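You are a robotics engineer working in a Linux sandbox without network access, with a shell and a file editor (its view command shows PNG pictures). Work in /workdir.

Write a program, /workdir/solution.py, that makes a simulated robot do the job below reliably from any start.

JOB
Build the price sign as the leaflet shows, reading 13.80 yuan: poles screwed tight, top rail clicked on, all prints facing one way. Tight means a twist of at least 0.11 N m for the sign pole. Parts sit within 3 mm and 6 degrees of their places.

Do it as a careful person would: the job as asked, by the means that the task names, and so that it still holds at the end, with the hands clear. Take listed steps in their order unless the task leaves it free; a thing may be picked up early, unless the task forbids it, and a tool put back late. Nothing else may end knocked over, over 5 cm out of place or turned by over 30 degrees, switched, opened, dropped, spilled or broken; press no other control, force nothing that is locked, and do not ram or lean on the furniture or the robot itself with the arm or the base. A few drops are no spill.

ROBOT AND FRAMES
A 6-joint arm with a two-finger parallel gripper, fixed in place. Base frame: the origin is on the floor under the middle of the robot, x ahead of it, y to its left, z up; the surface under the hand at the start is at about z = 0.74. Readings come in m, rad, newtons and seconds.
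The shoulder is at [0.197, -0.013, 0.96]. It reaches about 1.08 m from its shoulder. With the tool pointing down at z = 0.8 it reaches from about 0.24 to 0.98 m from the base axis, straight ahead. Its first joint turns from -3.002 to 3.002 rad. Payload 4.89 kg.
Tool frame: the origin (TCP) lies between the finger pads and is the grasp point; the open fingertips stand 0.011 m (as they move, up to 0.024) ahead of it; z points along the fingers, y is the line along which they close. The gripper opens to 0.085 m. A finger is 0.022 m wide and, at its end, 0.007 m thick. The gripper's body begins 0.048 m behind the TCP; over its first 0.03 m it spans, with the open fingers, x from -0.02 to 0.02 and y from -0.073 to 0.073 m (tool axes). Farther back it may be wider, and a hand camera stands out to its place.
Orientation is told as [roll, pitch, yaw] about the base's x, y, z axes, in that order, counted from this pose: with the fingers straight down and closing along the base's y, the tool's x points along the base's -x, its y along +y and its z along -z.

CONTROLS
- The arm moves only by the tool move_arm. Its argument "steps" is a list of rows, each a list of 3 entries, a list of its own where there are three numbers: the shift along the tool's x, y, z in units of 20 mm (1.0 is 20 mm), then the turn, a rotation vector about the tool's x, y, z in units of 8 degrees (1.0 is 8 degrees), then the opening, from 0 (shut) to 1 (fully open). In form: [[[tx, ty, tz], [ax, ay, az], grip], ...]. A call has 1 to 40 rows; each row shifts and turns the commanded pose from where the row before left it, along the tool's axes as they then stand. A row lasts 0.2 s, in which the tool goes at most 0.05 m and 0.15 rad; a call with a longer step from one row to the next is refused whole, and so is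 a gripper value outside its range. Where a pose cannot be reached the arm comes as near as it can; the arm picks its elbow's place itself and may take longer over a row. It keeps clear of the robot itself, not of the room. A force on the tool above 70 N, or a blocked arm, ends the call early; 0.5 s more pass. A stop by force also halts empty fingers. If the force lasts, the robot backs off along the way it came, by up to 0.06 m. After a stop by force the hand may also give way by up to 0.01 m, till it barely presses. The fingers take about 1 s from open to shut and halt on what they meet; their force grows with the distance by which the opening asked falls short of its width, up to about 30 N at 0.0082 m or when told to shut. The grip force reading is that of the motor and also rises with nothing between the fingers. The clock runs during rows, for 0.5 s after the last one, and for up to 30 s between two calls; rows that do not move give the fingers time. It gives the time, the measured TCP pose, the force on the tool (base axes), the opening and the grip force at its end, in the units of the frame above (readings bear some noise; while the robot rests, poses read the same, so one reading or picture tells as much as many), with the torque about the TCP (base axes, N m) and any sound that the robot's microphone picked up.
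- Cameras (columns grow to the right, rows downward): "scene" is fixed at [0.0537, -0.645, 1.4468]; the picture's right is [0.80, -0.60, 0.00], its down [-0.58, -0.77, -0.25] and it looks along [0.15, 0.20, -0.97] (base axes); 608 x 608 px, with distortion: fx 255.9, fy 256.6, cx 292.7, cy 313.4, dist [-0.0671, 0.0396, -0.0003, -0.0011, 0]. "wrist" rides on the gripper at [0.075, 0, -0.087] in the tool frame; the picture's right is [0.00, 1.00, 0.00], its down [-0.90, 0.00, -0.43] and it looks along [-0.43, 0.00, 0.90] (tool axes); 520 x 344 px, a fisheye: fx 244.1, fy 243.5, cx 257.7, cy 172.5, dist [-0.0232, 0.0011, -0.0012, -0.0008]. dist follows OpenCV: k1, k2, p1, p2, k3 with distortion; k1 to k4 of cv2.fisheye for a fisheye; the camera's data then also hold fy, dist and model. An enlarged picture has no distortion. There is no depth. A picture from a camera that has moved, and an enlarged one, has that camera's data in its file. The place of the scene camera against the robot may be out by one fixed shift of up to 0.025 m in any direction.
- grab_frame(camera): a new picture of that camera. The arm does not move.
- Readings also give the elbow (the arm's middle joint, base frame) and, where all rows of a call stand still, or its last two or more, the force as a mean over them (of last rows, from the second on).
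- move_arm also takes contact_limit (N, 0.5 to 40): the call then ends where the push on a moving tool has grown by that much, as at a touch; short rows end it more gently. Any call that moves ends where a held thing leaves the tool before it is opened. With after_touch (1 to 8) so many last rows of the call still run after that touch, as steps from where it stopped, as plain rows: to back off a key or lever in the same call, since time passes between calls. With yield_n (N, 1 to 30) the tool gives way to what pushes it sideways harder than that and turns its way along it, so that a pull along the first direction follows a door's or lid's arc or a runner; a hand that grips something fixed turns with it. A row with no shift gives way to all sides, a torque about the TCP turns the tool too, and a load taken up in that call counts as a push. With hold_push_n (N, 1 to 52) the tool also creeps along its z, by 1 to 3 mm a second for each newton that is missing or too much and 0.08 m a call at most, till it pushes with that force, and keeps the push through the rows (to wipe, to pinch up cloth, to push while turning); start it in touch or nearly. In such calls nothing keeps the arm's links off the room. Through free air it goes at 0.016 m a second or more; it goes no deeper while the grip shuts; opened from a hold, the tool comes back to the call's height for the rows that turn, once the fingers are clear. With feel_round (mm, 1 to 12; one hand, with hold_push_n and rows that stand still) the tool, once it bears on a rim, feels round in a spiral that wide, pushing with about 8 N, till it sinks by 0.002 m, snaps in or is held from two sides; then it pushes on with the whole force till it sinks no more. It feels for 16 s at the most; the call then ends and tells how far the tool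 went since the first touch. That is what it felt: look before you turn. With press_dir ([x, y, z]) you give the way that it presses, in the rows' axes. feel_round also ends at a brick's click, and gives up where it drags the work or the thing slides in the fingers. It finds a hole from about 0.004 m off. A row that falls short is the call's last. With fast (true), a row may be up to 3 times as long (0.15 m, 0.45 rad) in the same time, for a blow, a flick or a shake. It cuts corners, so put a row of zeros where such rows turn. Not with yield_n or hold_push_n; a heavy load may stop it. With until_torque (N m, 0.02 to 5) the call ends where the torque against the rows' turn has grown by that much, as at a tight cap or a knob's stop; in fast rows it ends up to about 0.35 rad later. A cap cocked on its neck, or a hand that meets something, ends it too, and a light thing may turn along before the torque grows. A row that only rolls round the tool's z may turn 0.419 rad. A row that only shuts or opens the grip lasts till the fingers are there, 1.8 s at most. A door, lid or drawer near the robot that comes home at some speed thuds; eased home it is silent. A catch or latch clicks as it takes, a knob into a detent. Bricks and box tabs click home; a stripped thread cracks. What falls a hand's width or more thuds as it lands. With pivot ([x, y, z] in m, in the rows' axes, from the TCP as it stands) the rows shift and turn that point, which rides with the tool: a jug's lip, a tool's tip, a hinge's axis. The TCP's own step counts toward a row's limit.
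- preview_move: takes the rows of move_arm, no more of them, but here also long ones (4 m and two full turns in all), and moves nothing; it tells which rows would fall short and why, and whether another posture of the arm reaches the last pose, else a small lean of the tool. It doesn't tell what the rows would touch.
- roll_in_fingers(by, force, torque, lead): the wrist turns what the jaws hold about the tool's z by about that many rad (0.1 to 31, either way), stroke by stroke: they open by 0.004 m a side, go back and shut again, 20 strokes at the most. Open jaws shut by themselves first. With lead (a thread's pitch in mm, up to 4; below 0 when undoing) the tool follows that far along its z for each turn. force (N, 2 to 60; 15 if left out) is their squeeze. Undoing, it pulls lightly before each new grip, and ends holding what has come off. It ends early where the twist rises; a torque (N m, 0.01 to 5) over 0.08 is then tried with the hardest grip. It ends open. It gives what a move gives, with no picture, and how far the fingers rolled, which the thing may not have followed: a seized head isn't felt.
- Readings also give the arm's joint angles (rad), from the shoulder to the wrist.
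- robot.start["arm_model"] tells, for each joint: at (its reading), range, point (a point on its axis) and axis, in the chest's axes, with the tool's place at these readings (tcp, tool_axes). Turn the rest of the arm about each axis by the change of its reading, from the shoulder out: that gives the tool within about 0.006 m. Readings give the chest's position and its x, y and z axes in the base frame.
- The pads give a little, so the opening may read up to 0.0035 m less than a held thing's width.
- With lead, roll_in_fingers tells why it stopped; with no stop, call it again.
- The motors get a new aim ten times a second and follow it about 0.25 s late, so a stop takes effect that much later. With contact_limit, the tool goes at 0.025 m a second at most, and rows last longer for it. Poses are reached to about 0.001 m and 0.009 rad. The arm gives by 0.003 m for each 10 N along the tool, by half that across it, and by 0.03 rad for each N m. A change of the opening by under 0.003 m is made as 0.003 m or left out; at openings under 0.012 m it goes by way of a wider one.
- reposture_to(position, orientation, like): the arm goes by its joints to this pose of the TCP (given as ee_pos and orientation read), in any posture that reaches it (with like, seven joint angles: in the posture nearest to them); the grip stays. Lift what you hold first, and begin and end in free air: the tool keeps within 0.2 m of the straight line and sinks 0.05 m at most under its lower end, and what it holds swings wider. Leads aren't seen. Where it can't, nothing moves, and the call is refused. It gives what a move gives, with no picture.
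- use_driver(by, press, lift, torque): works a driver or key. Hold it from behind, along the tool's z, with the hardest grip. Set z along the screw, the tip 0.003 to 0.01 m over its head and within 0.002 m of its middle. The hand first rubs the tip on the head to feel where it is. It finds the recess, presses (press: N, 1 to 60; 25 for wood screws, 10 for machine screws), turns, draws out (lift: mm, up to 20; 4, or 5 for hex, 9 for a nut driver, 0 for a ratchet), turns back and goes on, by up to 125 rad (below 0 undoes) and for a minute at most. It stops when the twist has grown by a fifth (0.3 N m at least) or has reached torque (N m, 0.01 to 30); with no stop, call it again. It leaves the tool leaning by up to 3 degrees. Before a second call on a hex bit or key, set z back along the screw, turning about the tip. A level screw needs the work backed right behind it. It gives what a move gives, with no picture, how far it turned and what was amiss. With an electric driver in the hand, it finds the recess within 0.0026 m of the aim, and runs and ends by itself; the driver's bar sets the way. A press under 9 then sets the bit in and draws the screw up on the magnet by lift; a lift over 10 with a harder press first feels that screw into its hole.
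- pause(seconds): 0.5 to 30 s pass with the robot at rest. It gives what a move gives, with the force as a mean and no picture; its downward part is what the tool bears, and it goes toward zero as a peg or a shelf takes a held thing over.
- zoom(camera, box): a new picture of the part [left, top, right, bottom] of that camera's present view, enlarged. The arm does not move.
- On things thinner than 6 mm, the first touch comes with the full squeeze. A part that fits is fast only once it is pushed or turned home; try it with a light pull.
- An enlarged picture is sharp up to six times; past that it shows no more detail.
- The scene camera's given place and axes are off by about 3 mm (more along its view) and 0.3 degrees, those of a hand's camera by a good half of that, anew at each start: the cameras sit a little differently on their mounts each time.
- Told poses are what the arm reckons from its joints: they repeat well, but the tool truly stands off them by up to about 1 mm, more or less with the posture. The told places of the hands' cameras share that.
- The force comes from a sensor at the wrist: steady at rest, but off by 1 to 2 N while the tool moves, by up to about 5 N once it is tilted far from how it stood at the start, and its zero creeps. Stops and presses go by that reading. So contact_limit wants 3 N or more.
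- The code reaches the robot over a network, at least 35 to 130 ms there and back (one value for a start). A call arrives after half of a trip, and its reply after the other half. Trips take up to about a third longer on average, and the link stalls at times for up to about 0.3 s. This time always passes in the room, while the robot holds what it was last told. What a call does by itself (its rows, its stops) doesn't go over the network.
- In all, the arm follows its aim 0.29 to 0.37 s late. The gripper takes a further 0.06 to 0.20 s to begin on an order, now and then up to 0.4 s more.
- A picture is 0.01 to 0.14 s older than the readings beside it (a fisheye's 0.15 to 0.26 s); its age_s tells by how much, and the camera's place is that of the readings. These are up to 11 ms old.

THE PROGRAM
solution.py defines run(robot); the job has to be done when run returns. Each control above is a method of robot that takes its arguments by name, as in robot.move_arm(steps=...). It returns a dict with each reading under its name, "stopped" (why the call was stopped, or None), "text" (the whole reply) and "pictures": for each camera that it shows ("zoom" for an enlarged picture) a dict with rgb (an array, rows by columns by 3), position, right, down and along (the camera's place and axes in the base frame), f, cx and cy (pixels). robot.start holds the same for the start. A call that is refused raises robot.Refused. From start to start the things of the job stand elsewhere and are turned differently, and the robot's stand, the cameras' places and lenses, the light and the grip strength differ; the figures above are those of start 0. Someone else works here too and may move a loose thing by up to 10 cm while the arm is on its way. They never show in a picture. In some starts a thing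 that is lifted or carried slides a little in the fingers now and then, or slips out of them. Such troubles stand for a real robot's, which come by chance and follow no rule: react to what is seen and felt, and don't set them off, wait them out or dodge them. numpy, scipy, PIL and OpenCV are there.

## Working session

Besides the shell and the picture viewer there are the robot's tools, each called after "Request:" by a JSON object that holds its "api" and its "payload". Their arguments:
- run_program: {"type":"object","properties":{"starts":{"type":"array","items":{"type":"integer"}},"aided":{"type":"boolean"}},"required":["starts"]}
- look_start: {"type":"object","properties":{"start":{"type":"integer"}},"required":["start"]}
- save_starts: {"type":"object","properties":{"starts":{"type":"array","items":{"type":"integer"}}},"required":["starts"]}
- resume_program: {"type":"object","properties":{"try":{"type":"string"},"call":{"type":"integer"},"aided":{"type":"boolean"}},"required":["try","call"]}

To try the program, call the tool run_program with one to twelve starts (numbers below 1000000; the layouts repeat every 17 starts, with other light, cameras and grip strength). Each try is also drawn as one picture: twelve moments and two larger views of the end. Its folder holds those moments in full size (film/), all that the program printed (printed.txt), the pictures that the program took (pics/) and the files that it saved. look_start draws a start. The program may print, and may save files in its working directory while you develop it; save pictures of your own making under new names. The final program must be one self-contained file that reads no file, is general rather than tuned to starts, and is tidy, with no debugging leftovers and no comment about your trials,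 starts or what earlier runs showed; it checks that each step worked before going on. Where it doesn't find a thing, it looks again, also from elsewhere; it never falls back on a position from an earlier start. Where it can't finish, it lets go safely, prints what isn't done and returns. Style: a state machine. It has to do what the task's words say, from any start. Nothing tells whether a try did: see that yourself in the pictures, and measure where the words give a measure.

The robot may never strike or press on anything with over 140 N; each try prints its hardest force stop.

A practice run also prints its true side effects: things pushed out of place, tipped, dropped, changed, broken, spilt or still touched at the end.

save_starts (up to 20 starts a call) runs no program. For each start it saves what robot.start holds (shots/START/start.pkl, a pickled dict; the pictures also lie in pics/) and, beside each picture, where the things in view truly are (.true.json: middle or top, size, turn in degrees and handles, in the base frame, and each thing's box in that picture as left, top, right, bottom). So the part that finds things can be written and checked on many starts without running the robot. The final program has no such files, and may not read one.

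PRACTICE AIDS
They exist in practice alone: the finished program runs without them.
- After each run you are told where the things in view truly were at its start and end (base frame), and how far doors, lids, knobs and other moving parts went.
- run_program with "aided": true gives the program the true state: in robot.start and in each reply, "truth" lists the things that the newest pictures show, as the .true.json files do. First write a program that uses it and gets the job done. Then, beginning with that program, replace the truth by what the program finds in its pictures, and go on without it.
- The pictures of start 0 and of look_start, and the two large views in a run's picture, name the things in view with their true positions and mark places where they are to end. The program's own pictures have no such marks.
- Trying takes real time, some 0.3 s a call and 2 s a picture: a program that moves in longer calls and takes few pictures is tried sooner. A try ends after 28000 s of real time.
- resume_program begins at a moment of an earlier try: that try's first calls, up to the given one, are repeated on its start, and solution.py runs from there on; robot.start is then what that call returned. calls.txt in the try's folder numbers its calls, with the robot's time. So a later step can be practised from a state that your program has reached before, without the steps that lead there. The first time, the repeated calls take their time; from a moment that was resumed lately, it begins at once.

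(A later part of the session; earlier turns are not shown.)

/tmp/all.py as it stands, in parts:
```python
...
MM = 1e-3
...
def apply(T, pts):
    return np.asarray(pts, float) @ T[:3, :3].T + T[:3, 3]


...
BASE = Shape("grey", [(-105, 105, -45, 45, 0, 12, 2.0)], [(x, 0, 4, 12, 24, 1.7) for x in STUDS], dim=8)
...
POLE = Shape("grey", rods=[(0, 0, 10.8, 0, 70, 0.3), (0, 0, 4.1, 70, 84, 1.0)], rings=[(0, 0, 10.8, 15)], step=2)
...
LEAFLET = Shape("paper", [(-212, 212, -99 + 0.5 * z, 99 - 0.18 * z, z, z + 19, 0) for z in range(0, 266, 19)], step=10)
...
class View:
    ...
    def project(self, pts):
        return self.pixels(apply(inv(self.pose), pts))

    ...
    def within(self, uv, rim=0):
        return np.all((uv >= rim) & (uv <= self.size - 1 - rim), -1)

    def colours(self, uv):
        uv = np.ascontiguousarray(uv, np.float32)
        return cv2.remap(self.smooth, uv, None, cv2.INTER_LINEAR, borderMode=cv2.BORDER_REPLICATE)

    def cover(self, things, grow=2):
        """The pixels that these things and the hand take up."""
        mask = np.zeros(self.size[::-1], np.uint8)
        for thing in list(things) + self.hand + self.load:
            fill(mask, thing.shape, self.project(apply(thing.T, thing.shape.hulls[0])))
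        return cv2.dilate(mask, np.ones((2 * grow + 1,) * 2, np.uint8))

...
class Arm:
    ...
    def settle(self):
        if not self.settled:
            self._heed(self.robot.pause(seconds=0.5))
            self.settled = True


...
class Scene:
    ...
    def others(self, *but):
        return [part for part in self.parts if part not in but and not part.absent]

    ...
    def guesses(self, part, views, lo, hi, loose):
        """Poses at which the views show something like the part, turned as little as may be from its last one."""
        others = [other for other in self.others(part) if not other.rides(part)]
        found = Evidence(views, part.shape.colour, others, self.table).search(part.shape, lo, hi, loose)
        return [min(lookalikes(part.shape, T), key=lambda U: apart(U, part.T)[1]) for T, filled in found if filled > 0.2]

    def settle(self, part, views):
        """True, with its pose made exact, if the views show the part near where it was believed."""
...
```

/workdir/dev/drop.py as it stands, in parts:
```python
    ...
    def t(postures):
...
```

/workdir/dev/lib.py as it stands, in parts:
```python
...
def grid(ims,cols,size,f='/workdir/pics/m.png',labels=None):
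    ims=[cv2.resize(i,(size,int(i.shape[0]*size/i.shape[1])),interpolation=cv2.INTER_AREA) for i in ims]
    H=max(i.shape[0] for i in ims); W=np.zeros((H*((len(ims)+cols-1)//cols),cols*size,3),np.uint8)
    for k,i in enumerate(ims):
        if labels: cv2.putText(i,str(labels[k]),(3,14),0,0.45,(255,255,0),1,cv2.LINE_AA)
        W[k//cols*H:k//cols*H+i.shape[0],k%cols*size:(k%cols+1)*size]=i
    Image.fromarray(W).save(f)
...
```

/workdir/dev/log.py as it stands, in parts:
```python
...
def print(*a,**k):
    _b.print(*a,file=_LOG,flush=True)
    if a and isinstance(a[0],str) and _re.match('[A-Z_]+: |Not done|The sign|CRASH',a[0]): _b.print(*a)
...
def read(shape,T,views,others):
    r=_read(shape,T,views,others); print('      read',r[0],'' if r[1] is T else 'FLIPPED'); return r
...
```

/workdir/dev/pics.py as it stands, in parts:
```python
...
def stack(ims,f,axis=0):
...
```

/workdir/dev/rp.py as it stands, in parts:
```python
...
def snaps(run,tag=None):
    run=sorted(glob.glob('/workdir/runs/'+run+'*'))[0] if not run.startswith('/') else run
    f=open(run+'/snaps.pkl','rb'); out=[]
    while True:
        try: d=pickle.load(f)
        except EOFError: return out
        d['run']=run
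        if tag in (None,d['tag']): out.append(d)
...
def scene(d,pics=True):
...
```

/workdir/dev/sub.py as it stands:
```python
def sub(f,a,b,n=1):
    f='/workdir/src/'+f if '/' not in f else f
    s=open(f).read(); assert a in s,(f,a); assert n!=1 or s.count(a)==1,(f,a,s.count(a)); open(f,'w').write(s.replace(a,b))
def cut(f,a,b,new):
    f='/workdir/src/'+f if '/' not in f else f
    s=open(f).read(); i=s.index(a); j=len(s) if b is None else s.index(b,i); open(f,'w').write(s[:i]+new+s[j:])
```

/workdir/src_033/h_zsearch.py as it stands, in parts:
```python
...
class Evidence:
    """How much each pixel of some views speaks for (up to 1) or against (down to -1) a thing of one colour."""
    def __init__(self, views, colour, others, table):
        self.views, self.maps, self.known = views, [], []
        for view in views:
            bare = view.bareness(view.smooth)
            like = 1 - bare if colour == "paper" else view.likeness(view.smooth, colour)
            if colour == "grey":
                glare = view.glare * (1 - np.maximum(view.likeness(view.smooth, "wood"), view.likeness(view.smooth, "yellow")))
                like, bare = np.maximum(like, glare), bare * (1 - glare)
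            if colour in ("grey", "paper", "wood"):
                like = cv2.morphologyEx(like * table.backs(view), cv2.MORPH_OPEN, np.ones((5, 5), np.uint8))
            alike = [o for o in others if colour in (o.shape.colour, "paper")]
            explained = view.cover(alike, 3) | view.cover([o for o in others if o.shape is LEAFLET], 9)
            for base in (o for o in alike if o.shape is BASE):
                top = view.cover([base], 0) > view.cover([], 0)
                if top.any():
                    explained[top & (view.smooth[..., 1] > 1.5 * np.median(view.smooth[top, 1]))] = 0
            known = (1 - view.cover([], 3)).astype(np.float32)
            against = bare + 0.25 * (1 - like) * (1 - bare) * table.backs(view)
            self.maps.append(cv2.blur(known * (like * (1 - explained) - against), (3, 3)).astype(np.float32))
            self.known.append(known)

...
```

Request:
{"api": "run_program", "payload": {"starts": [49,50,51,52,53,54,55,56,57,58,59,60], "aided": true}}

```text
start 49: the program ran to its end; ended at 2384 s after 1702 calls; force stops 0; side effects: none; picture: runs/035_start49/film.png
truly, at the start (base frame, m): sign base middle [0.493, 0.586, 0.752], turned 77.0 degrees; price frame middle [0.777, 0.772, 0.782], turned 100.0 degrees; yuan tile middle [0.272, 0.654, 0.781], turned 32.0 degrees; number one tile middle [0.161, 0.679, 0.781], turned 32.0 degrees; number three tile middle [0.134, 0.569, 0.781], turned 32.0 degrees; number eight tile middle [0.115, 0.651, 0.781], turned 32.0 degrees; number zero tile middle [0.226, 0.625, 0.781], turned 32.0 degrees; name card middle [0.733, 0.54, 0.782], turned 3.0 degrees; orange starburst middle [0.865, 0.511, 0.795], turned 3.0 degrees; sign pole middle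 [0.624, 0.572, 0.751], turned 97.0 degrees; sign pole middle [0.628, 0.732, 0.751], turned 34.0 degrees; top rail middle [0.61, 0.392, 0.751], turned 166.0 degrees
truly, at the end (base frame, m): sign base middle [0.493, 0.586, 0.752], turned 77.0 degrees; price frame middle [0.777, 0.772, 0.782], turned 100.0 degrees; yuan tile middle [0.272, 0.654, 0.781], turned 32.0 degrees; number one tile middle [0.161, 0.679, 0.781], turned 32.0 degrees; number three tile middle [0.134, 0.569, 0.781], turned 32.0 degrees; number eight tile middle [0.115, 0.651, 0.781], turned 32.0 degrees; number zero tile middle [0.226, 0.625, 0.781], turned 32.0 degrees; name card middle [0.733, 0.54, 0.782], turned 3.0 degrees; orange starburst middle [0.865, 0.511, 0.795], turned 3.0 degrees; sign pole middle [0.477, 0.518, 0.794], turned 71.0 degrees; sign pole middle [0.563, 0.796, 0.751], turned 89.0 degrees; top rail middle [0.61, 0.392, 0.751], turned 166.0 degrees; number seven tile middle [0.18, 0.597, 0.781], turned 32.0 degrees; tile holder middle [0.182, 0.646, 0.754], turned 32.0 degrees; number five tile middle [0.207, 0.708, 0.781], turned 32.0 degrees
INJECT: drop screw on the first pole 8 35
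PLACE: the part slipped out of the fingers
INJECT: drop screw on the second pole 5 19
PLACE: the part slipped out of the fingers
RECOVER: the pole was not found
RECOVER: the pole was not found
TAKE: the pole is no longer where it was
FIND: the pole was not found
RECOVER: the pole was not found
RECOVER: the pole was not found
RECOVER: the pole was not found
RECOVER: the pole was not found
FIND: the pole was not found
RECOVER: the pole was not found
RECOVER: the pole was not found
Not done: screw on the second pole; set the frame on the poles; put in the yuan tile; put in the 1 tile; put in the 3 tile; put in the 8 tile; put in the 0 tile; click on the top rail; put in the name card; put in the starburst.

start 50: the program ran to its end; ended at 1456 s after 812 calls; force stops 0; side effects: none; picture: runs/035_start50/film.png
truly, at the start (base frame, m): sign base middle [0.501, 0.495, 0.752], turned 153.0 degrees; price frame middle [0.819, 0.296, 0.782], turned -20.0 degrees; yuan tile middle [0.288, 0.553, 0.781], turned -45.0 degrees; number one tile middle [0.287, 0.667, 0.781], turned -45.0 degrees; number three tile middle [0.173, 0.668, 0.781], turned -45.0 degrees; number eight tile middle [0.249, 0.705, 0.781], turned -45.0 degrees; number zero tile middle [0.25, 0.591, 0.781], turned -45.0 degrees; name card middle [0.573, 0.21, 0.782], turned -54.0 degrees; orange starburst middle [0.619, 0.083, 0.795], turned -54.0 degrees; sign pole middle [0.704, 0.09, 0.751], turned 179.0 degrees; sign pole middle [0.37, 0.362, 0.751], turned -154.0 degrees; top rail middle [0.662, 0.226, 0.755], turned -53.0 degrees; number five tile middle [0.325, 0.629, 0.781], turned -45.0 degrees; number seven tile middle [0.211, 0.629, 0.781], turned -45.0 degrees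; tile holder middle [0.259, 0.639, 0.754], turned -45.0 degrees; leaflet middle [0.607, 0.712, 0.873], turned -38.0 degrees
truly, at the end (base frame, m): sign base middle [0.5, 0.495, 0.752], turned 153.0 degrees; price frame middle [0.5, 0.495, 0.864], turned -26.0 degrees; yuan tile middle [0.422, 0.533, 0.867], turned -26.0 degrees; number one tile middle [0.459, 0.515, 0.867], turned 153.0 degrees; number three tile middle [0.495, 0.497, 0.867], turned -26.0 degrees; number eight tile middle [0.541, 0.475, 0.867], turned -26.0 degrees; number zero tile middle [0.577, 0.456, 0.867], turned -26.0 degrees; name card middle [0.48, 0.505, 0.939], turned -26.0 degrees; orange starburst middle [0.583, 0.454, 0.952], turned -26.0 degrees; sign pole middle [0.562, 0.464, 0.794], turned -126.0 degrees; sign pole middle [0.437, 0.526, 0.794], turned 1.0 degrees; top rail middle [0.5, 0.495, 0.913], turned -26.0 degrees; card holder middle [0.576, 0.163, 0.756], turned -54.0 degrees
INJECT: drop screw on the second pole 5 36
PLACE: the part slipped out of the fingers
INJECT: drop put in the 1 tile 6 15
PLACE: the part slipped out of the fingers
INJECT: drop click on the top rail 3 18
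PLACE: the part slipped out of the fingers
INJECT: drop put in the name card 4 18
PLACE: the part slipped out of the fingers
INJECT: drop put in the starburst 0 18
PLACE: the part slipped out of the fingers
The sign is built.

start 51: the program ran to its end; ended at 1747 s after 1337 calls; force stops 0; side effects: sign frame on the floor; picture: runs/035_start51/film.png
truly, at the start (base frame, m): sign base middle [0.225, -0.522, 0.752], turned -162.0 degrees; price frame middle [-0.05, -0.689, 0.782], turned 57.0 degrees; yuan tile middle [0.485, -0.478, 0.781], turned -135.0 degrees; number one tile middle [0.599, -0.477, 0.781], turned -135.0 degrees; number three tile middle [0.598, -0.363, 0.781], turned -135.0 degrees; number eight tile middle [0.636, -0.438, 0.781], turned -135.0 degrees; number zero tile middle [0.523, -0.44, 0.781], turned -135.0 degrees; name card middle [0.108, -0.737, 0.782], turned -140.0 degrees; orange starburst middle [-0.016, -0.792, 0.795], turned -140.0 degrees; sign pole middle [0.116, -0.877, 0.751], turned 57.0 degrees; sign pole middle [0.294, -0.703, 0.751], turned 79.0 degrees; top rail middle [0.124, -0.803, 0.755], turned -135.0 degrees; card holder middle [0.061, -0.743, 0.756], turned -140.0 degrees
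truly, at the end (base frame, m): sign base middle [0.225, -0.522, 0.752], turned -162.0 degrees; price frame middle [-0.448, -0.471, 0.011], turned 24.0 degrees; yuan tile middle [0.485, -0.478, 0.781], turned -135.0 degrees; number one tile middle [0.599, -0.477, 0.781], turned -135.0 degrees; number three tile middle [0.598, -0.363, 0.781], turned -135.0 degrees; number eight tile middle [0.636, -0.438, 0.781], turned -135.0 degrees; number zero tile middle [0.523, -0.44, 0.781], turned -135.0 degrees; name card middle [0.108, -0.737, 0.782], turned -140.0 degrees; orange starburst middle [-0.016, -0.792, 0.795], turned -140.0 degrees; sign pole middle [0.158, -0.543, 0.794], turned -11.0 degrees; sign pole middle [0.291, -0.5, 0.794], turned -71.0 degrees; top rail middle [0.124, -0.803, 0.755], turned -135.0 degrees; number seven tile middle [0.56, -0.401, 0.781], turned -135.0 degrees; tile holder middle [0.57, -0.449, 0.754], turned -135.0 degrees; number five tile middle [0.561, -0.515, 0.781], turned -135.0 degrees
TAKE: the pole is no longer where it was
INJECT: drop screw on the second pole 4 34
PLACE: the part slipped out of the fingers
INJECT: drop set the frame on the poles 5 34
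PLACE: the part slipped out of the fingers
RECOVER: the frame was not found
RECOVER: the frame was not found
RECOVER: the frame was not found
RECOVER: the frame was not found
RECOVER: the frame was not found
RECOVER: the frame was not found
RECOVER: the frame was not found
RECOVER: the frame was not found
RECOVER: the frame was not found
RECOVER: the frame was not found
RECOVER: the frame was not found
Not done: set the frame on the poles; put in the yuan tile; put in the 1 tile; put in the 3 tile; put in the 8 tile; put in the 0 tile; click on the top rail; put in the name card; put in the starburst.

start 52: the program ran to its end; ended at 1550 s after 805 calls; force stops 0; side effects: none; picture: runs/035_start52/film.png
truly, at the start (base frame, m): sign base middle [0.421, 0.765, 0.752], turned 157.0 degrees; price frame middle [0.79, 0.723, 0.782], turned -12.0 degrees; yuan tile middle [0.232, 0.65, 0.781], turned 23.0 degrees; number one tile middle [0.127, 0.692, 0.781], turned 23.0 degrees; number three tile middle [0.083, 0.587, 0.781], turned 23.0 degrees; number eight tile middle [0.077, 0.671, 0.781], turned 23.0 degrees; number zero tile middle [0.183, 0.629, 0.781], turned 23.0 degrees; name card middle [0.64, 0.625, 0.782], turned 0.0 degrees; orange starburst middle [0.77, 0.588, 0.795], turned 0.0 degrees; sign pole middle [0.368, 0.587, 0.751], turned 121.0 degrees; sign pole middle [0.533, 0.69, 0.757], turned -27.0 degrees; top rail middle [0.623, 0.499, 0.751], turned 168.0 degrees
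truly, at the end (base frame, m): sign base middle [0.42, 0.764, 0.752], turned 157.0 degrees; price frame middle [0.42, 0.765, 0.864], turned -23.0 degrees; yuan tile middle [0.34, 0.799, 0.867], turned -23.0 degrees; number one tile middle [0.377, 0.783, 0.867], turned -23.0 degrees; number three tile middle [0.415, 0.766, 0.867], turned -23.0 degrees; number eight tile middle [0.462, 0.747, 0.867], turned -23.0 degrees; number zero tile middle [0.5, 0.73, 0.867], turned -24.0 degrees; name card middle [0.399, 0.774, 0.939], turned -24.0 degrees; orange starburst middle [0.504, 0.728, 0.952], turned -24.0 degrees; sign pole middle [0.484, 0.736, 0.794], turned -131.0 degrees; sign pole middle [0.356, 0.792, 0.794], turned -124.0 degrees; top rail middle [0.42, 0.765, 0.913], turned -23.0 degrees; number seven tile middle [0.133, 0.608, 0.781], turned 23.0 degrees; number five tile middle [0.176, 0.714, 0.781], turned 23.0 degrees
INJECT: drop set the frame on the poles 6 42
PLACE: the part slipped out of the fingers
FIND: no tile reads Y
INJECT: drop put in the yuan tile 0 14
PLACE: the part slipped out of the fingers
INJECT: drop click on the top rail 3 37
PLACE: the part slipped out of the fingers
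INJECT: drop put in the name card 2 21
PLACE: the part slipped out of the fingers
The sign is built.

start 53: the program ran to its end; ended at 1013 s after 830 calls; force stops 0; side effects: sign pole on the floor; picture: runs/035_start53/film.png
truly, at the start (base frame, m): sign base middle [0.465, 0.454, 0.752], turned -9.0 degrees; price frame middle [0.839, 0.735, 0.782], turned -144.0 degrees; yuan tile middle [0.337, 0.601, 0.781], turned -1.0 degrees; number one tile middle [0.258, 0.683, 0.781], turned -1.0 degrees; number three tile middle [0.175, 0.605, 0.781], turned -1.0 degrees; number eight tile middle [0.204, 0.685, 0.781], turned -1.0 degrees; number zero tile middle [0.283, 0.603, 0.781], turned -1.0 degrees; name card middle [0.74, 0.525, 0.782], turned 0.0 degrees; orange starburst middle [0.87, 0.488, 0.795], turned 0.0 degrees; sign pole middle [0.731, 0.409, 0.751], turned -32.0 degrees; sign pole middle [0.674, 0.728, 0.751], turned -114.0 degrees; top rail middle [0.558, 0.63, 0.751], turned 4.0 degrees; number seven tile middle [0.229, 0.604, 0.781], turned -1.0 degrees; number five tile middle [0.312, 0.682, 0.781], turned -1.0 degrees; tile holder middle [0.257, 0.644, 0.754], turned -1.0 degrees; card holder middle [0.78, 0.5, 0.756], turned 0.0 degrees
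truly, at the end (base frame, m): sign base middle [0.465, 0.454, 0.752], turned -9.0 degrees; price frame middle [0.839, 0.735, 0.782], turned -144.0 degrees; yuan tile middle [0.337, 0.601, 0.781], turned -1.0 degrees; number one tile middle [0.258, 0.683, 0.781], turned -1.0 degrees; number three tile middle [0.175, 0.605, 0.781], turned -1.0 degrees; number eight tile middle [0.204, 0.685, 0.781], turned -1.0 degrees; number zero tile middle [0.283, 0.603, 0.781], turned -1.0 degrees; name card middle [0.74, 0.525, 0.782], turned 0.0 degrees; orange starburst middle [0.87, 0.488, 0.795], turned 0.0 degrees; sign pole middle [0.674, 0.728, 0.751], turned -114.0 degrees; top rail middle [0.558, 0.63, 0.751], turned 4.0 degrees; number seven tile middle [0.229, 0.604, 0.781], turned -1.0 degrees
INJECT: drop screw on the first pole 4 32
PLACE: the part slipped out of the fingers
RECOVER: the pole was not found
RECOVER: the pole was not found
RECOVER: the pole was not found
RECOVER: the pole was not found
RECOVER: the pole was not found
RECOVER: the pole was not found
RECOVER: the pole was not found
RECOVER: the pole was not found
RECOVER: the pole was not found
RECOVER: the pole was not found
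RECOVER: the pole was not found
Not done: screw on the first pole; screw on the second pole; set the frame on the poles; put in the yuan tile; put in the 1 tile; put in the 3 tile; put in the 8 tile; put in the 0 tile; click on the top rail; put in the name card; put in the starburst.

start 54: the program ran to its end; ended at 1746 s after 918 calls; force stops 0; side effects: none; picture: runs/035_start54/film.png
truly, at the start (base frame, m): sign base middle [0.399, 0.655, 0.752], turned 74.0 degrees; price frame middle [0.69, 0.823, 0.782], turned -175.0 degrees; yuan tile middle [0.226, 0.729, 0.781], turned -1.0 degrees; number one tile middle [0.146, 0.811, 0.781], turned -1.0 degrees; number three tile middle [0.064, 0.733, 0.781], turned -1.0 degrees; number eight tile middle [0.092, 0.812, 0.781], turned -1.0 degrees; number zero tile middle [0.172, 0.73, 0.781], turned -1.0 degrees; name card middle [0.748, 0.593, 0.782], turned -19.0 degrees; orange starburst middle [0.858, 0.515, 0.795], turned -19.0 degrees; sign pole middle [0.571, 0.481, 0.751], turned -78.0 degrees; sign pole middle [0.779, 0.474, 0.751], turned 133.0 degrees; top rail middle [0.637, 0.69, 0.751], turned 7.0 degrees
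truly, at the end (base frame, m): sign base middle [0.399, 0.655, 0.752], turned 73.0 degrees; price frame middle [0.399, 0.655, 0.864], turned -107.0 degrees; yuan tile middle [0.424, 0.738, 0.867], turned -107.0 degrees; number one tile middle [0.412, 0.699, 0.867], turned -107.0 degrees; number three tile middle [0.4, 0.659, 0.867], turned -107.0 degrees; number eight tile middle [0.386, 0.611, 0.867], turned -107.0 degrees; number zero tile middle [0.374, 0.571, 0.867], turned -107.0 degrees; name card middle [0.407, 0.675, 0.939], turned -107.0 degrees; orange starburst middle [0.372, 0.567, 0.952], turned -107.0 degrees; sign pole middle [0.379, 0.588, 0.794], turned 159.0 degrees; sign pole middle [0.419, 0.722, 0.794], turned 87.0 degrees; top rail middle [0.399, 0.655, 0.913], turned -107.0 degrees; number seven tile middle [0.118, 0.731, 0.781], turned -1.0 degrees; number five tile middle [0.2, 0.81, 0.781], turned -1.0 degrees; tile holder middle [0.146, 0.771, 0.754], turned -1.0 degrees
INJECT: drop screw on the first pole 3 34
PLACE: the part slipped out of the fingers
TAKE: the pole is no longer where it was
INJECT: drop click on the top rail 2 49
PLACE: the part slipped out of the fingers
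INJECT: drop put in the name card 4 22
PLACE: the part slipped out of the fingers
INJECT: drop put in the starburst 10 24
PLACE: the part slipped out of the fingers
The sign is built.

start 55: the program ran to its end; ended at 1467 s after 787 calls; force stops 0; side effects: none; picture: runs/035_start55/film.png
truly, at the start (base frame, m): sign base middle [0.511, 0.467, 0.752], turned -58.0 degrees; price frame middle [0.795, 0.711, 0.782], turned -6.0 degrees; yuan tile middle [0.321, 0.453, 0.781], turned 6.0 degrees; number one tile middle [0.232, 0.524, 0.781], turned 6.0 degrees; number three tile middle [0.159, 0.436, 0.781], turned 6.0 degrees; number eight tile middle [0.178, 0.518, 0.781], turned 6.0 degrees; number zero tile middle [0.267, 0.447, 0.781], turned 6.0 degrees; name card middle [0.724, 0.472, 0.782], turned 11.0 degrees; orange starburst middle [0.859, 0.461, 0.795], turned 11.0 degrees; sign pole middle [0.537, 0.711, 0.751], turned 41.0 degrees; sign pole middle [0.56, 0.632, 0.751], turned 9.0 degrees; top rail middle [0.814, 0.597, 0.751], turned 170.0 degrees; number five tile middle [0.285, 0.529, 0.781], turned 6.0 degrees; number seven tile middle [0.213, 0.441, 0.781], turned 6.0 degrees; tile holder middle [0.236, 0.484, 0.754], turned 6.0 degrees
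truly, at the end (base frame, m): sign base middle [0.51, 0.466, 0.752], turned -58.0 degrees; price frame middle [0.51, 0.467, 0.864], turned -58.0 degrees; yuan tile middle [0.463, 0.54, 0.867], turned -58.0 degrees; number one tile middle [0.485, 0.505, 0.867], turned -58.0 degrees; number three tile middle [0.507, 0.471, 0.867], turned -58.0 degrees; number eight tile middle [0.533, 0.428, 0.867], turned -58.0 degrees; number zero tile middle [0.556, 0.393, 0.867], turned -58.0 degrees; name card middle [0.498, 0.485, 0.939], turned -58.0 degrees; orange starburst middle [0.559, 0.389, 0.952], turned -57.0 degrees; sign pole middle [0.547, 0.407, 0.794], turned -168.0 degrees; sign pole middle [0.472, 0.525, 0.794], turned -29.0 degrees; top rail middle [0.51, 0.467, 0.913], turned -58.0 degrees; number five tile middle [0.285, 0.529, 0.781], turned 6.0 degrees; number seven tile middle [0.213, 0.441, 0.781], turned 6.0 degrees; tile holder middle [0.236, 0.484, 0.754], turned 6.0 degrees
INJECT: drop set the frame on the poles 2 37
PLACE: the part slipped out of the fingers
INJECT: drop click on the top rail 3 43
PLACE: the part slipped out of the fingers
PLACE: the part slipped out of the fingers
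INJECT: drop put in the name card 0 18
PLACE: the part slipped out of the fingers
The sign is built.

start 56: the program ran to its end; ended at 2407 s after 1575 calls; force stops 0; side effects: sign burst on the floor; picture: runs/035_start56/film.png
truly, at the start (base frame, m): sign base middle [0.436, 0.599, 0.752], turned -96.0 degrees; price frame middle [0.652, 0.771, 0.782], turned -18.0 degrees; yuan tile middle [0.247, 0.698, 0.781], turned 6.0 degrees; number one tile middle [0.158, 0.769, 0.781], turned 6.0 degrees; number three tile middle [0.086, 0.681, 0.781], turned 6.0 degrees; number eight tile middle [0.104, 0.763, 0.781], turned 6.0 degrees; number zero tile middle [0.193, 0.692, 0.781], turned 6.0 degrees; name card middle [0.628, 0.619, 0.782], turned 9.0 degrees; orange starburst middle [0.762, 0.602, 0.795], turned 9.0 degrees; sign pole middle [0.301, 0.544, 0.751], turned 31.0 degrees; sign pole middle [0.699, 0.509, 0.751], turned 51.0 degrees; top rail middle [0.637, 0.482, 0.751], turned 174.0 degrees; number seven tile middle [0.14, 0.686, 0.781], turned 6.0 degrees
truly, at the end (base frame, m): sign base middle [0.436, 0.599, 0.752], turned -96.0 degrees; price frame middle [0.436, 0.6, 0.864], turned -96.0 degrees; yuan tile middle [0.444, 0.686, 0.867], turned -96.0 degrees; number one tile middle [0.439, 0.645, 0.867], turned -96.0 degrees; number three tile middle [0.436, 0.605, 0.867], turned -96.0 degrees; number eight tile middle [0.43, 0.554, 0.867], turned -96.0 degrees; number zero tile middle [0.426, 0.513, 0.867], turned -96.0 degrees; name card middle [0.438, 0.622, 0.939], turned -96.0 degrees; sign pole middle [0.443, 0.669, 0.794], turned -135.0 degrees; sign pole middle [0.429, 0.53, 0.794], turned -81.0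 degrees; top rail middle [0.436, 0.6, 0.913], turned -96.0 degrees; number seven tile middle [0.14, 0.686, 0.781], turned 6.0 degrees; number five tile middle [0.212, 0.775, 0.781], turned 6.0 degrees; tile holder middle [0.162, 0.729, 0.754], turned 6.0 degrees
INJECT: drop set the frame on the poles 8 28
PLACE: the part slipped out of the fingers
INJECT: drop click on the top rail 0 31
PLACE: the part slipped out of the fingers
INJECT: drop put in the name card 5 27
PLACE: the part slipped out of the fingers
TAKE: the part slipped out of the fingers
INJECT: drop put in the starburst 4 26
PLACE: the part slipped out of the fingers
RECOVER: the starburst was not found
RECOVER: the starburst was not found
RECOVER: the starburst was not found
RECOVER: the starburst was not found
RECOVER: the starburst was not found
RECOVER: the starburst was not found
RECOVER: the starburst was not found
RECOVER: the starburst was not found
RECOVER: the starburst was not found
RECOVER: the starburst was not found
RECOVER: the starburst was not found
Not done: put in the starburst.

start 57: the program ran to its end; ended at 1722 s after 936 calls; force stops 0; side effects: none; picture: runs/035_start57/film.png
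truly, at the start (base frame, m): sign base middle [0.369, 0.682, 0.752], turned 115.0 degrees; price frame middle [0.657, 0.81, 0.782], turned 98.0 degrees; yuan tile middle [0.206, 0.677, 0.781], turned 12.0 degrees; number one tile middle [0.11, 0.738, 0.781], turned 12.0 degrees; number three tile middle [0.047, 0.643, 0.781], turned 12.0 degrees; number eight tile middle [0.057, 0.727, 0.781], turned 12.0 degrees; number zero tile middle [0.153, 0.666, 0.781], turned 12.0 degrees; name card middle [0.668, 0.571, 0.782], turned -1.0 degrees; orange starburst middle [0.798, 0.531, 0.795], turned -1.0 degrees; sign pole middle [0.554, 0.772, 0.751], turned -11.0 degrees; sign pole middle [0.542, 0.427, 0.751], turned -31.0 degrees; top rail middle [0.659, 0.649, 0.751], turned 179.0 degrees
truly, at the end (base frame, m): sign base middle [0.368, 0.681, 0.752], turned 115.0 degrees; price frame middle [0.368, 0.681, 0.864], turned -66.0 degrees; yuan tile middle [0.332, 0.761, 0.867], turned -66.0 degrees; number one tile middle [0.348, 0.723, 0.867], turned -66.0 degrees; number three tile middle [0.366, 0.685, 0.867], turned -66.0 degrees; number eight tile middle [0.387, 0.639, 0.867], turned -66.0 degrees; number zero tile middle [0.403, 0.602, 0.867], turned -66.0 degrees; name card middle [0.359, 0.702, 0.939], turned -66.0 degrees; orange starburst middle [0.406, 0.598, 0.952], turned 115.0 degrees; sign pole middle [0.397, 0.618, 0.794], turned -124.0 degrees; sign pole middle [0.339, 0.745, 0.794], turned -118.0 degrees; top rail middle [0.368, 0.681, 0.913], turned -66.0 degrees; number seven tile middle [0.1, 0.655, 0.781], turned 12.0 degrees; number five tile middle [0.163, 0.75, 0.781], turned 12.0 degrees; tile holder middle [0.118, 0.7, 0.754], turned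 12.0 degrees
INJECT: drop set the frame on the poles 8 52
PLACE: the part slipped out of the fingers
INJECT: drop put in the 1 tile 0 21
PLACE: the part slipped out of the fingers
TAKE: the part slipped out of the fingers
INJECT: drop put in the name card 8 18
PLACE: the part slipped out of the fingers
INJECT: drop put in the starburst 8 20
PLACE: the part slipped out of the fingers
PLACE: the frame is no longer where it was
PLACE: the frame is no longer where it was
The sign is built.

start 58: the program ran to its end; ended at 3200 s after 1843 calls; force stops 0; side effects: none; picture: runs/035_start58/film.png
truly, at the start (base frame, m): sign base middle [0.509, 0.584, 0.752], turned 16.0 degrees; price frame middle [0.769, 0.62, 0.782], turned -2.0 degrees; yuan tile middle [0.256, 0.44, 0.781], turned -7.0 degrees; number one tile middle [0.185, 0.529, 0.781], turned -7.0 degrees; number three tile middle [0.095, 0.459, 0.781], turned -7.0 degrees; number eight tile middle [0.131, 0.535, 0.781], turned -7.0 degrees; number zero tile middle [0.203, 0.446, 0.781], turned -7.0 degrees; name card middle [0.747, 0.546, 0.782], turned -11.0 degrees; orange starburst middle [0.868, 0.485, 0.795], turned -11.0 degrees; sign pole middle [0.407, 0.347, 0.751], turned 76.0 degrees; sign pole middle [0.835, 0.665, 0.751], turned -14.0 degrees; top rail middle [0.866, 0.385, 0.751], turned 179.0 degrees; number seven tile middle [0.149, 0.453, 0.781], turned -7.0 degrees; number five tile middle [0.239, 0.523, 0.781], turned -7.0 degrees; tile holder middle [0.18, 0.49, 0.754], turned -7.0 degrees
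truly, at the end (base frame, m): sign base middle [0.509, 0.584, 0.752], turned 16.0 degrees; price frame middle [0.509, 0.583, 0.864], turned 16.0 degrees; number zero tile middle [0.593, 0.608, 0.867], turned 16.0 degrees; name card middle [0.488, 0.577, 0.939], turned 16.0 degrees; orange starburst middle [0.851, 0.67, 0.744], turned -3.0 degrees; sign pole middle [0.576, 0.603, 0.794], turned -104.0 degrees; sign pole middle [0.441, 0.564, 0.794], turned 155.0 degrees; top rail middle [0.509, 0.583, 0.913], turned 16.0 degrees; number five tile middle [0.208, 0.533, 0.781], turned -7.0 degrees; number seven tile middle [0.118, 0.463, 0.781], turned -7.0 degrees; tile holder middle [0.15, 0.5, 0.754], turned -7.0 degrees
INJECT: drop screw on the first pole 5 26
PLACE: the part slipped out of the fingers
INJECT: drop screw on the second pole 5 43
PLACE: the part slipped out of the fingers
DRAG: the pole cannot be got at
TAKE: the fingers did not close on the pole
FIND: the pole was not found
RECOVER: the pole was not found
RECOVER: the pole was not found
INJECT: drop set the frame on the poles 10 26
PLACE: the part slipped out of the fingers
INJECT: drop put in the 8 tile 0 22
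PLACE: the part slipped out of the fingers
INJECT: drop click on the top rail 3 32
PLACE: the part slipped out of the fingers
INJECT: drop put in the name card 4 18
PLACE: the part slipped out of the fingers
INJECT: drop put in the starburst 6 15
PLACE: the part slipped out of the fingers
DRAG: the starburst cannot be got at
DRAG: the starburst cannot be got at
DRAG: the starburst cannot be got at
DRAG: the starburst cannot be got at
DRAG: the starburst cannot be got at
Not done: put in the starburst.

start 59: the program ran to its end; ended at 1451 s after 763 calls; force stops 0; side effects: none; picture: runs/035_start59/film.png
truly, at the start (base frame, m): sign base middle [0.437, 0.565, 0.752], turned -64.0 degrees; price frame middle [0.784, 0.627, 0.782], turned 9.0 degrees; yuan tile middle [0.234, 0.514, 0.781], turned 24.0 degrees; number one tile middle [0.128, 0.554, 0.781], turned 24.0 degrees; number three tile middle [0.087, 0.447, 0.781], turned 24.0 degrees; number eight tile middle [0.078, 0.531, 0.781], turned 24.0 degrees; number zero tile middle [0.185, 0.492, 0.781], turned 24.0 degrees; name card middle [0.689, 0.401, 0.782], turned -4.0 degrees; orange starburst middle [0.816, 0.355, 0.795], turned -4.0 degrees; sign pole middle [0.914, 0.435, 0.751], turned 166.0 degrees; sign pole middle [0.522, 0.393, 0.751], turned -20.0 degrees; top rail middle [0.7, 0.529, 0.755], turned -6.0 degrees; number seven tile middle [0.136, 0.47, 0.781], turned 24.0 degrees; tile holder middle [0.144, 0.517, 0.754], turned 24.0 degrees; number five tile middle [0.177, 0.576, 0.781], turned 24.0 degrees
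truly, at the end (base frame, m): sign base middle [0.436, 0.564, 0.752], turned -64.0 degrees; price frame middle [0.436, 0.565, 0.864], turned -64.0 degrees; yuan tile middle [0.397, 0.642, 0.867], turned -64.0 degrees; number one tile middle [0.415, 0.606, 0.867], turned -64.0 degrees; number three tile middle [0.434, 0.569, 0.867], turned -64.0 degrees; number eight tile middle [0.456, 0.523, 0.867], turned -64.0 degrees; number zero tile middle [0.474, 0.487, 0.867], turned -64.0 degrees; name card middle [0.426, 0.585, 0.939], turned -64.0 degrees; orange starburst middle [0.476, 0.482, 0.952], turned -64.0 degrees; sign pole middle [0.405, 0.627, 0.794], turned -122.0 degrees; sign pole middle [0.466, 0.501, 0.794], turned -18.0 degrees; top rail middle [0.436, 0.565, 0.913], turned -64.0 degrees; number five tile middle [0.177, 0.576, 0.781], turned 24.0 degrees; number seven tile middle [0.136, 0.47, 0.781], turned 24.0 degrees; tile holder middle [0.144, 0.517, 0.754], turned 24.0 degrees
INJECT: drop set the frame on the poles 10 19
PLACE: the part slipped out of the fingers
INJECT: drop put in the name card 10 18
PLACE: the part slipped out of the fingers
INJECT: drop put in the starburst 6 19
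PLACE: the part slipped out of the fingers
The sign is built.

start 60: the program ran to its end; ended at 2029 s after 1115 calls; force stops 0; side effects: none; picture: runs/035_start60/film.png
truly, at the start (base frame, m): sign base middle [0.588, 0.139, 0.752], turned -126.0 degrees; price frame middle [0.845, -0.136, 0.782], turned -103.0 degrees; yuan tile middle [0.684, 0.37, 0.781], turned -84.0 degrees; number one tile middle [0.755, 0.459, 0.781], turned -84.0 degrees; number three tile middle [0.667, 0.531, 0.781], turned -84.0 degrees; number eight tile middle [0.75, 0.513, 0.781], turned -84.0 degrees; number zero tile middle [0.679, 0.424, 0.781], turned -84.0 degrees; name card middle [0.568, -0.1, 0.782], turned -84.0 degrees; orange starburst middle [0.545, -0.233, 0.795], turned -84.0 degrees; sign pole middle [0.887, -0.172, 0.751], turned 123.0 degrees; sign pole middle [0.766, 0.034, 0.751], turned 130.0 degrees; top rail middle [0.722, -0.215, 0.751], turned 80.0 degrees; card holder middle [0.547, -0.142, 0.756], turned -84.0 degrees
truly, at the end (base frame, m): sign base middle [0.588, 0.139, 0.752], turned -126.0 degrees; price frame middle [0.588, 0.138, 0.864], turned -126.0 degrees; yuan tile middle [0.639, 0.209, 0.867], turned -126.0 degrees; number one tile middle [0.614, 0.176, 0.867], turned 54.0 degrees; number three tile middle [0.591, 0.143, 0.867], turned -126.0 degrees; number eight tile middle [0.561, 0.101, 0.867], turned 54.0 degrees; number zero tile middle [0.536, 0.068, 0.867], turned -126.0 degrees; name card middle [0.601, 0.156, 0.939], turned -126.0 degrees; orange starburst middle [0.534, 0.064, 0.952], turned -126.0 degrees; sign pole middle [0.629, 0.196, 0.794], turned 57.0 degrees; sign pole middle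 [0.547, 0.082, 0.794], turned -12.0 degrees; top rail middle [0.588, 0.138, 0.913], turned -126.0 degrees; card holder middle [0.545, -0.144, 0.756], turned -85.0 degrees
INJECT: drop screw on the second pole 8 19
PLACE: the part slipped out of the fingers
INJECT: drop set the frame on the poles 4 19
PLACE: the part slipped out of the fingers
INJECT: drop put in the 1 tile 4 18
PLACE: the part slipped out of the fingers
INJECT: drop put in the 8 tile 3 23
PLACE: the part slipped out of the fingers
INJECT: drop click on the top rail 8 46
PLACE: the part slipped out of the fingers
INJECT: drop put in the name card 0 16
PLACE: the part slipped out of the fingers
INJECT: drop put in the starburst 6 23
PLACE: the part slipped out of the fingers
The sign is built.
```

```bash
cd /workdir; python3 - <<'EOF'
import glob,cv2,numpy as np
ims=[]
for s in (57,60,50):
    fs=sorted(glob.glob(f'/workdir/runs/035_start{s}/pics/*zoom*.png'),key=lambda f:int(f.split('/')[-1].split('_')[0]))
    for f in fs[-2:]:
        im=cv2.resize(cv2.imread(f),(480,480),interpolation=cv2.INTER_AREA); cv2.putText(im,str(s),(3,18),0,0.6,(0,255,255),2); ims.append(im)
cv2.imwrite('/workdir/pics/m.png',np.vstack([np.hstack(ims[k::2]) for k in (0,1)]))
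EOF
grep -h "refused" runs/035_*/log.txt | cut -c1-150 | sed -E 's/[0-9.]+/N/g' | sort | uniq -c
```

```text
(no output)
```

View /workdir/pics/m.png

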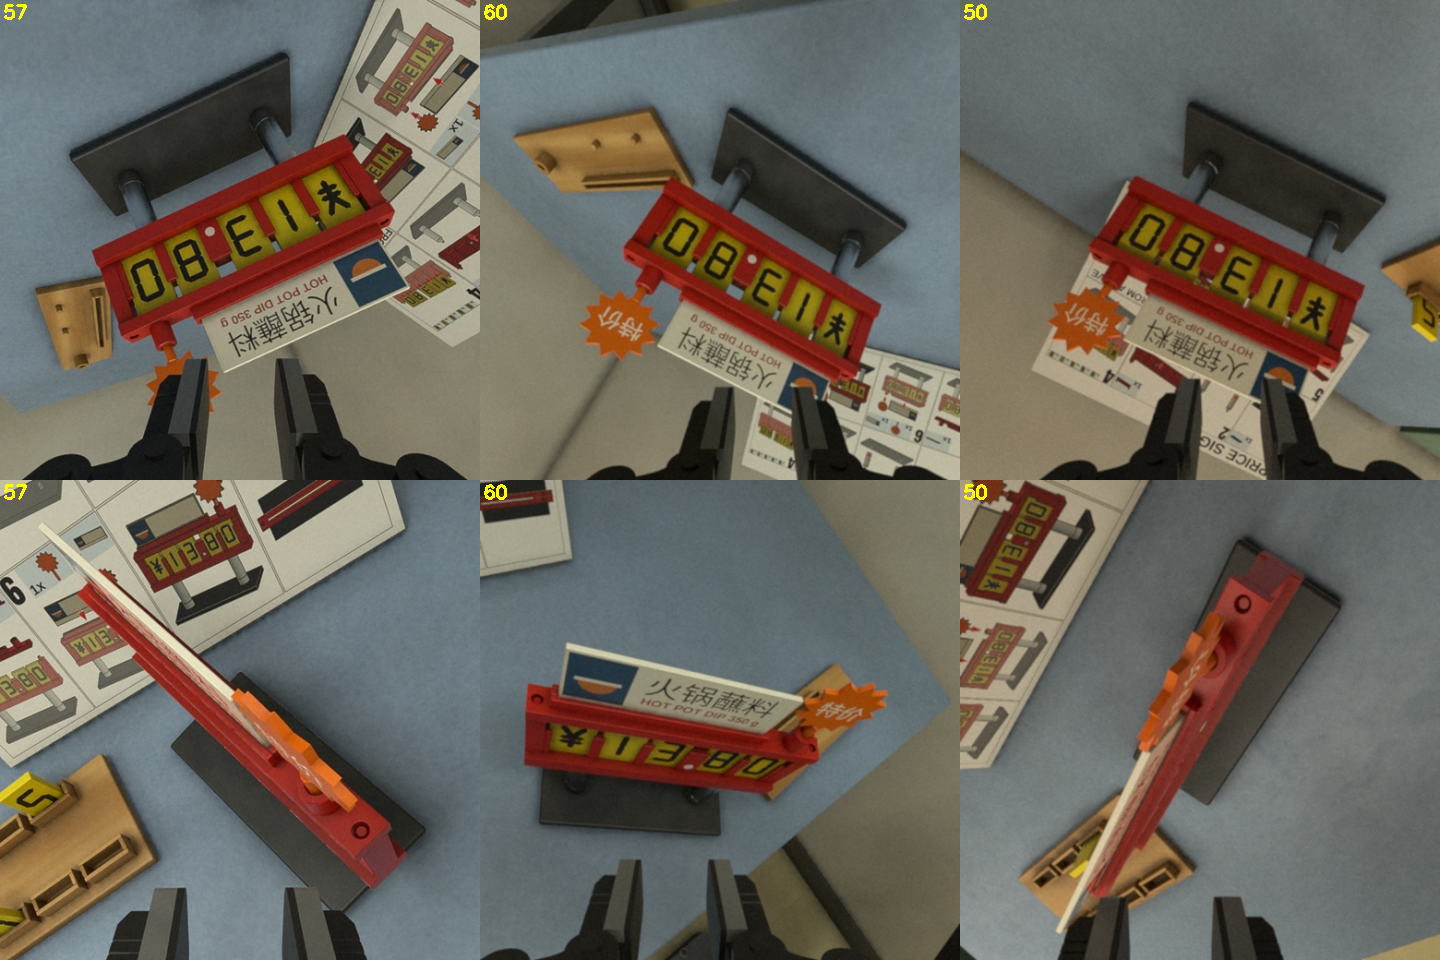

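```bash
cd /workdir; cat > dev/t_z.py <<'EOF'
exec(open('/workdir/dev/rp.py').read())
acc=collections.defaultdict(list); x,z=np.meshgrid(np.arange(-21,21.01,0.2),np.arange(61,-3.01,-0.2)); P=np.stack([x*MM,np.full(x.shape,-0.004),z*MM],-1)
for run in ('034_start42','034_start47','034_start48','034_start37'):
    for d in snaps(run,'settle'):
        n,s,T,on,leg,*_=d['parts'][d['part']]
        if s=='TILE' and on is not None and d['parts'][on][0]=='tile holder' and leg in ('1','8','0'):
            sc=scene(d); sc.settle(sc.part,sc.views); v=sc.views[0]; acc[leg].append(v.colours(v.project(apply(sc.part.T,P))))
rows=[]
for g in '180':
    a=[im/np.percentile(im,90)*200 for im in acc[g]]; print(g,len(a)); m=np.mean(a,0); rows+=[m,m[::-1,::-1]]
    dark=(m[...,1]<0.55*np.percentile(m[40:200,30:180,1],80))&(np.abs(x)<14)&(z>5)&(z<54); print('  ink z',z[dark].min().round(1),z[dark].max().round(1),'x',x[dark].min().round(1),x[dark].max().round(1))
Image.fromarray(np.clip(np.hstack(rows),0,255).astype(np.uint8)).save('/workdir/pics/m.png')
EOF
python3 dev/t_z.py
```

```text
1 4
  ink z 13.2 46.2 x -3.0 3.2
8 4
  ink z 5.2 48.8 x -13.8 14.0
0 4
  ink z 11.4 48.4 x -13.8 14.0
```

View /workdir/pics/m.png

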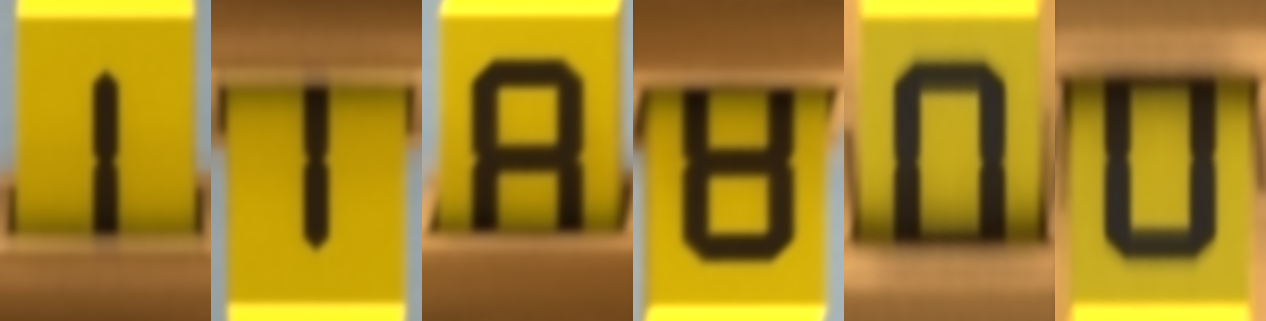

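```bash
cd /workdir; dev/lg 035_start49 140 | awk '/INJECT: drop screw on the second/{c++} c>=1' | grep -E "POLE|guesses|^[A-Z_]+: " | head -30; echo ------; dev/lg 035_start58 150 | awk '/INJECT: drop screw on the second/{c++} /Done: screw on the second/{c=0} c>=1' | grep -E "POLE|guesses|^[A-Z_]+: | plan | drag " | head -44
```

```text
INJECT: drop screw on the second pole 5 19
PLACE: the part slipped out of the fingers
 guesses pole 
 guesses pole [475 531 807] [470 520 803] [481 526 800] [476 510 799]
 guesses pole 
 fit 23 settle POLE BAD 0.20 0.28 40 [ 3.8 -5. 2.8] [-2.4 -9.6 -0.7] ERR! [ -6. -22.2 3.1] tilt 133/0
 guesses pole 
 fit 24 settle POLE BAD 0.39 0.35 64 [ 2. 2.3 -2.2] [-2.1 0.5 0. ] ERR! [-0.2 -5.8 -8.1] tilt 159/0
 guesses pole 
 fit 25 settle POLE BAD 0.20 0.23 36 [-1.2 -6.8 2.6] [-6.2 3.5 0. ] ERR! [-1.6 7.9 4.4] tilt 22/0
 guesses pole [472 523 806] [482 509 846] [479 515 830] [485 523 829] [471 514 802]
 guesses pole [493 528 763]
 fit 26 settle POLE BAD 0.37 0.32 71 [-0.4 -1.5 -1.4] [-2.9 4. 4.4] ERR! [ 2.2 -11. 4.1] tilt 156/0
 guesses pole [474 500 748] [471 504 758] [471 507 748] [475 513 748] [462 511 765]
 fit 27 settle POLE BAD 0.55 0.54 22 [-9.4 0.8 1.3] [ 0. 6.6 -0. ] ERR! [-15.8 49.2 14.7] tilt 92/0
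 guesses pole 
 fit 28 settle POLE BAD 0.43 0.48 74 [-1.8 -0.3 0.2] [-7.8 1.5 1.7] ERR! [ -0.7 -3.6 -21.3] tilt 162/0
RECOVER: the pole was not found
 guesses pole [487 522 796] [481 519 818] [462 517 858] [483 530 794] [474 516 837]
 guesses pole [477 535 808]
 fit 29 settle POLE BAD 0.21 0.34 23 [-4.9 -9. -1.3] [-6.5 4.5 -0. ] ERR! [-1.4 7.3 -3.5] tilt 17/0
 guesses pole 
 fit 30 settle POLE BAD 0.23 0.20 38 [5.7 5.6 0.8] [ 0.7 -5.3 -0. ] ERR! [ 2.2 -8.6 -5.8] tilt 154/0
 guesses pole [464 525 766] [467 539 775] [468 526 763] [461 534 754] [470 524 759]
 fit 31 settle POLE BAD 0.16 0.21 30 [-0.3 -3.2 -0.7] [ 1.6 -3.2 -0. ] ERR! [ 2.1 11. 63.3] tilt 27/0
 guesses pole [475 524 832] [483 523 794] [488 516 785] [476 523 827]
 guesses pole [463 531 775] [458 531 750]
 fit 32 settle POLE BAD 0.18 0.17 34 [ 2.9 -0.9 1.6] [-2.5 -3.9 0. ] ERR! [ -7. -16. -18.6] tilt 157/0
 guesses pole 
 fit 33 settle POLE BAD 0.27 0.31 33 [-1.7 -6.3 1.7] [-7.6 0. 0. ] ERR! [ 5.5 -6. 17.5] tilt 160/0
------
INJECT: drop screw on the second pole 5 43
PLACE: the part slipped out of the fingers
 guesses frame [706 659 798] [706 659 796]
 guesses pole [834 659 773]
 fit 27 settle POLE BAD 0.16 0.21 20 [ 3.9 0.5 -2. ] [ 1.1 -3.3 -0. ] ERR! [-8.1 -1.9 -0.2] tilt 91/89
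 guesses pole [660 764 819] [657 747 846] [659 744 843] [659 750 825] [660 754 805]
 guesses pole 
 fit 28 settle POLE BAD 0.16 0.16 23 [-1. -2.8 2.8] [-3.6 3.9 0. ] ERR! [-74.1 -55.1 160.3] tilt 65/0
 guesses pole [631 752 783] [643 758 774] [636 752 781] [642 763 772]
 fit 29 settle POLE BAD 0.55 0.51 56 [-1.1 -0.2 -2. ] [-1.8 2.7 -0. ] ERR! [-151. -24.5 62.3] tilt 132/0
 guesses pole 
 fit 30 settle POLE BAD 0.24 0.27 39 [2.7 2.7 1.3] [-0.4 -2.8 -0. ] ERR! [ 79.7 -113.6 112.9] tilt 123/0
 guesses pole [571 612 792] [224 432 760] [214 432 752] [228 432 773]
 guesses pole 
 fit 31 settle POLE BAD 0.39 0.45 55 [ 2.4 0.7 -0.6] [ 0.8 -1.4 -1. ] ERR! [ 1.5 -8.6 18.4] tilt 161/0
 guesses pole 
 fit 32 settle POLE OK 0.65 0.61 40 [-2.3 -0.8 -0.7] [-5.2 -0.1 0. ] ERR! [ 193.5 25.2 -326.4] tilt 95/0
== plan call 301 t 550
== drag call 301 t 550
DRAG: the pole cannot be got at
 guesses pole 
 fit 34 settle POLE OK 0.62 0.45 75 [ 4.7 5.6 -2.8] [ 4.1 -2.9 -0. ] ERR! [212.8 1.4 328. ] tilt 89/0
== plan call 317 t 591
 plan pole rough=True w=70 open=[85, 85] goal=False carrier=None z=[-1. 0. 0.] p=[21.4 0. 35. ]
 fit 35 approach POLE OK 0.65 0.54 60 [ 0.1 -0.4 -0.8] [0.1 0.1 0. ] ERR! [ 68.7 -201.3 327.7] tilt 89/0
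TAKE: the fingers did not close on the pole
 guesses pole 
 fit 37 settle POLE BAD 0.10 0.14 10 [-0.4 3. -3.8] [ 0.5 -3.8 -0. ] ERR! [ 86.7 -195.7 320.6] tilt 92/0
 guesses pole 
 guesses pole [584 594 795] [563 598 795] [581 603 794] [569 609 794]
 guesses pole 
 fit 38 settle POLE BAD 0.50 0.48 90 [-7.6 4.4 -0.6] [0.8 5.3 0. ] ERR! [-3. 15.3 -5.2] tilt 26/0
 guesses pole 
 fit 39 settle POLE BAD 0.15 0.19 24 [-0.1 -0.5 0. ] [-1.8 -1.2 -0. ] ERR! [ -3.8 -11.2 5.5] tilt 152/0
 fit 40 settle POLE OK 0.94 0.89 115 [-2.3 -8.9 1.4] [-8.6 2.5 -0.3] ERR [1.2 1.6 0.6] tilt 0/0
 guesses pole 
FIND: the pole was not found
 guesses pole 
 guesses pole [585 596 796] [563 601 795] [574 605 793]
 guesses pole 
 fit 41 settle POLE BAD 0.54 0.51 92 [-1.5 -4.8 -0.7] [-1.2 -1.2 0.3] ERR! [ -5.3 -14.6 16.1] tilt 155/0
 guesses pole 
 fit 42 settle POLE BAD 0.22 0.24 36 [ 3.4 -0.1 -2.2] [-2. -2.6 0. ] ERR! [ 4. -10.2 2.5] tilt 153/0
 fit 43 settle POLE OK 0.94 0.95 122 [ 5.1 -5.6 1.7] [-5.2 -4.8 -0. ] ERR [0.2 0.4 0.1] tilt 0/0
```

```bash
cd /workdir; python3 - <<'EOF'
import sys; sys.path.insert(0,'/workdir/dev')
from sub import *
cut('h_zsearch.py','            explained = view.cover(alike, 3)','            known = (1','''            explained = view.cover(alike, 3)
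            for base in (o for o in alike if o.shape is BASE):
                top = view.cover([base], 0) > view.cover([o for o in alike if o is not base], 3)
                if top.any():
                    explained[top & (view.smooth[..., 1] > 1.5 * np.median(view.smooth[top, 1]))] = 0
            explained |= view.cover([o for o in others if o.shape is LEAFLET], 9)
''')
EOF
cat > dev/t_z.py <<'EOF'
exec(open('/workdir/dev/rp.py').read())
ds=[d for d in snaps('035_start49','guesses') if d['parts'][d['part']][0]=='pole' and len(d['views'])>3]
d=ds[0]; sc=scene(d); print(len(sc.views),[(t['centre'],t['tilt']) for t in sc.truth if 'pole' in t['name']]); t0=time.time()
print([ (apply(T,POLE.middle)*1000).round() for T in sc.guesses(sc.part,sc.views,*sc.table.extent,True)],time.time()-t0)
ev=Evidence(sc.views,'grey',sc.others(sc.part),sc.table); ims=[]
P=np.array([0.563,0.796,0.751])
for v,m in zip(sc.views,ev.maps):
    uv=v.project(P)
    if v.within(uv,5):
        for im in (v.rgb.copy(),np.dstack([np.clip(m,0,1)*255,np.clip(-m,0,1)*100,0*m]).astype(np.uint8)):
            cv2.circle(im,tuple(uv.astype(int)),50,(0,255,255),1); ims.append(im)
grid(ims[:8],4,380)
EOF
python3 dev/t_z.py
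```

```text
7 [([0.477, 0.518, 0.794], 0), ([0.563, 0.796, 0.751], 90)]
[] 3.7784910202026367
```

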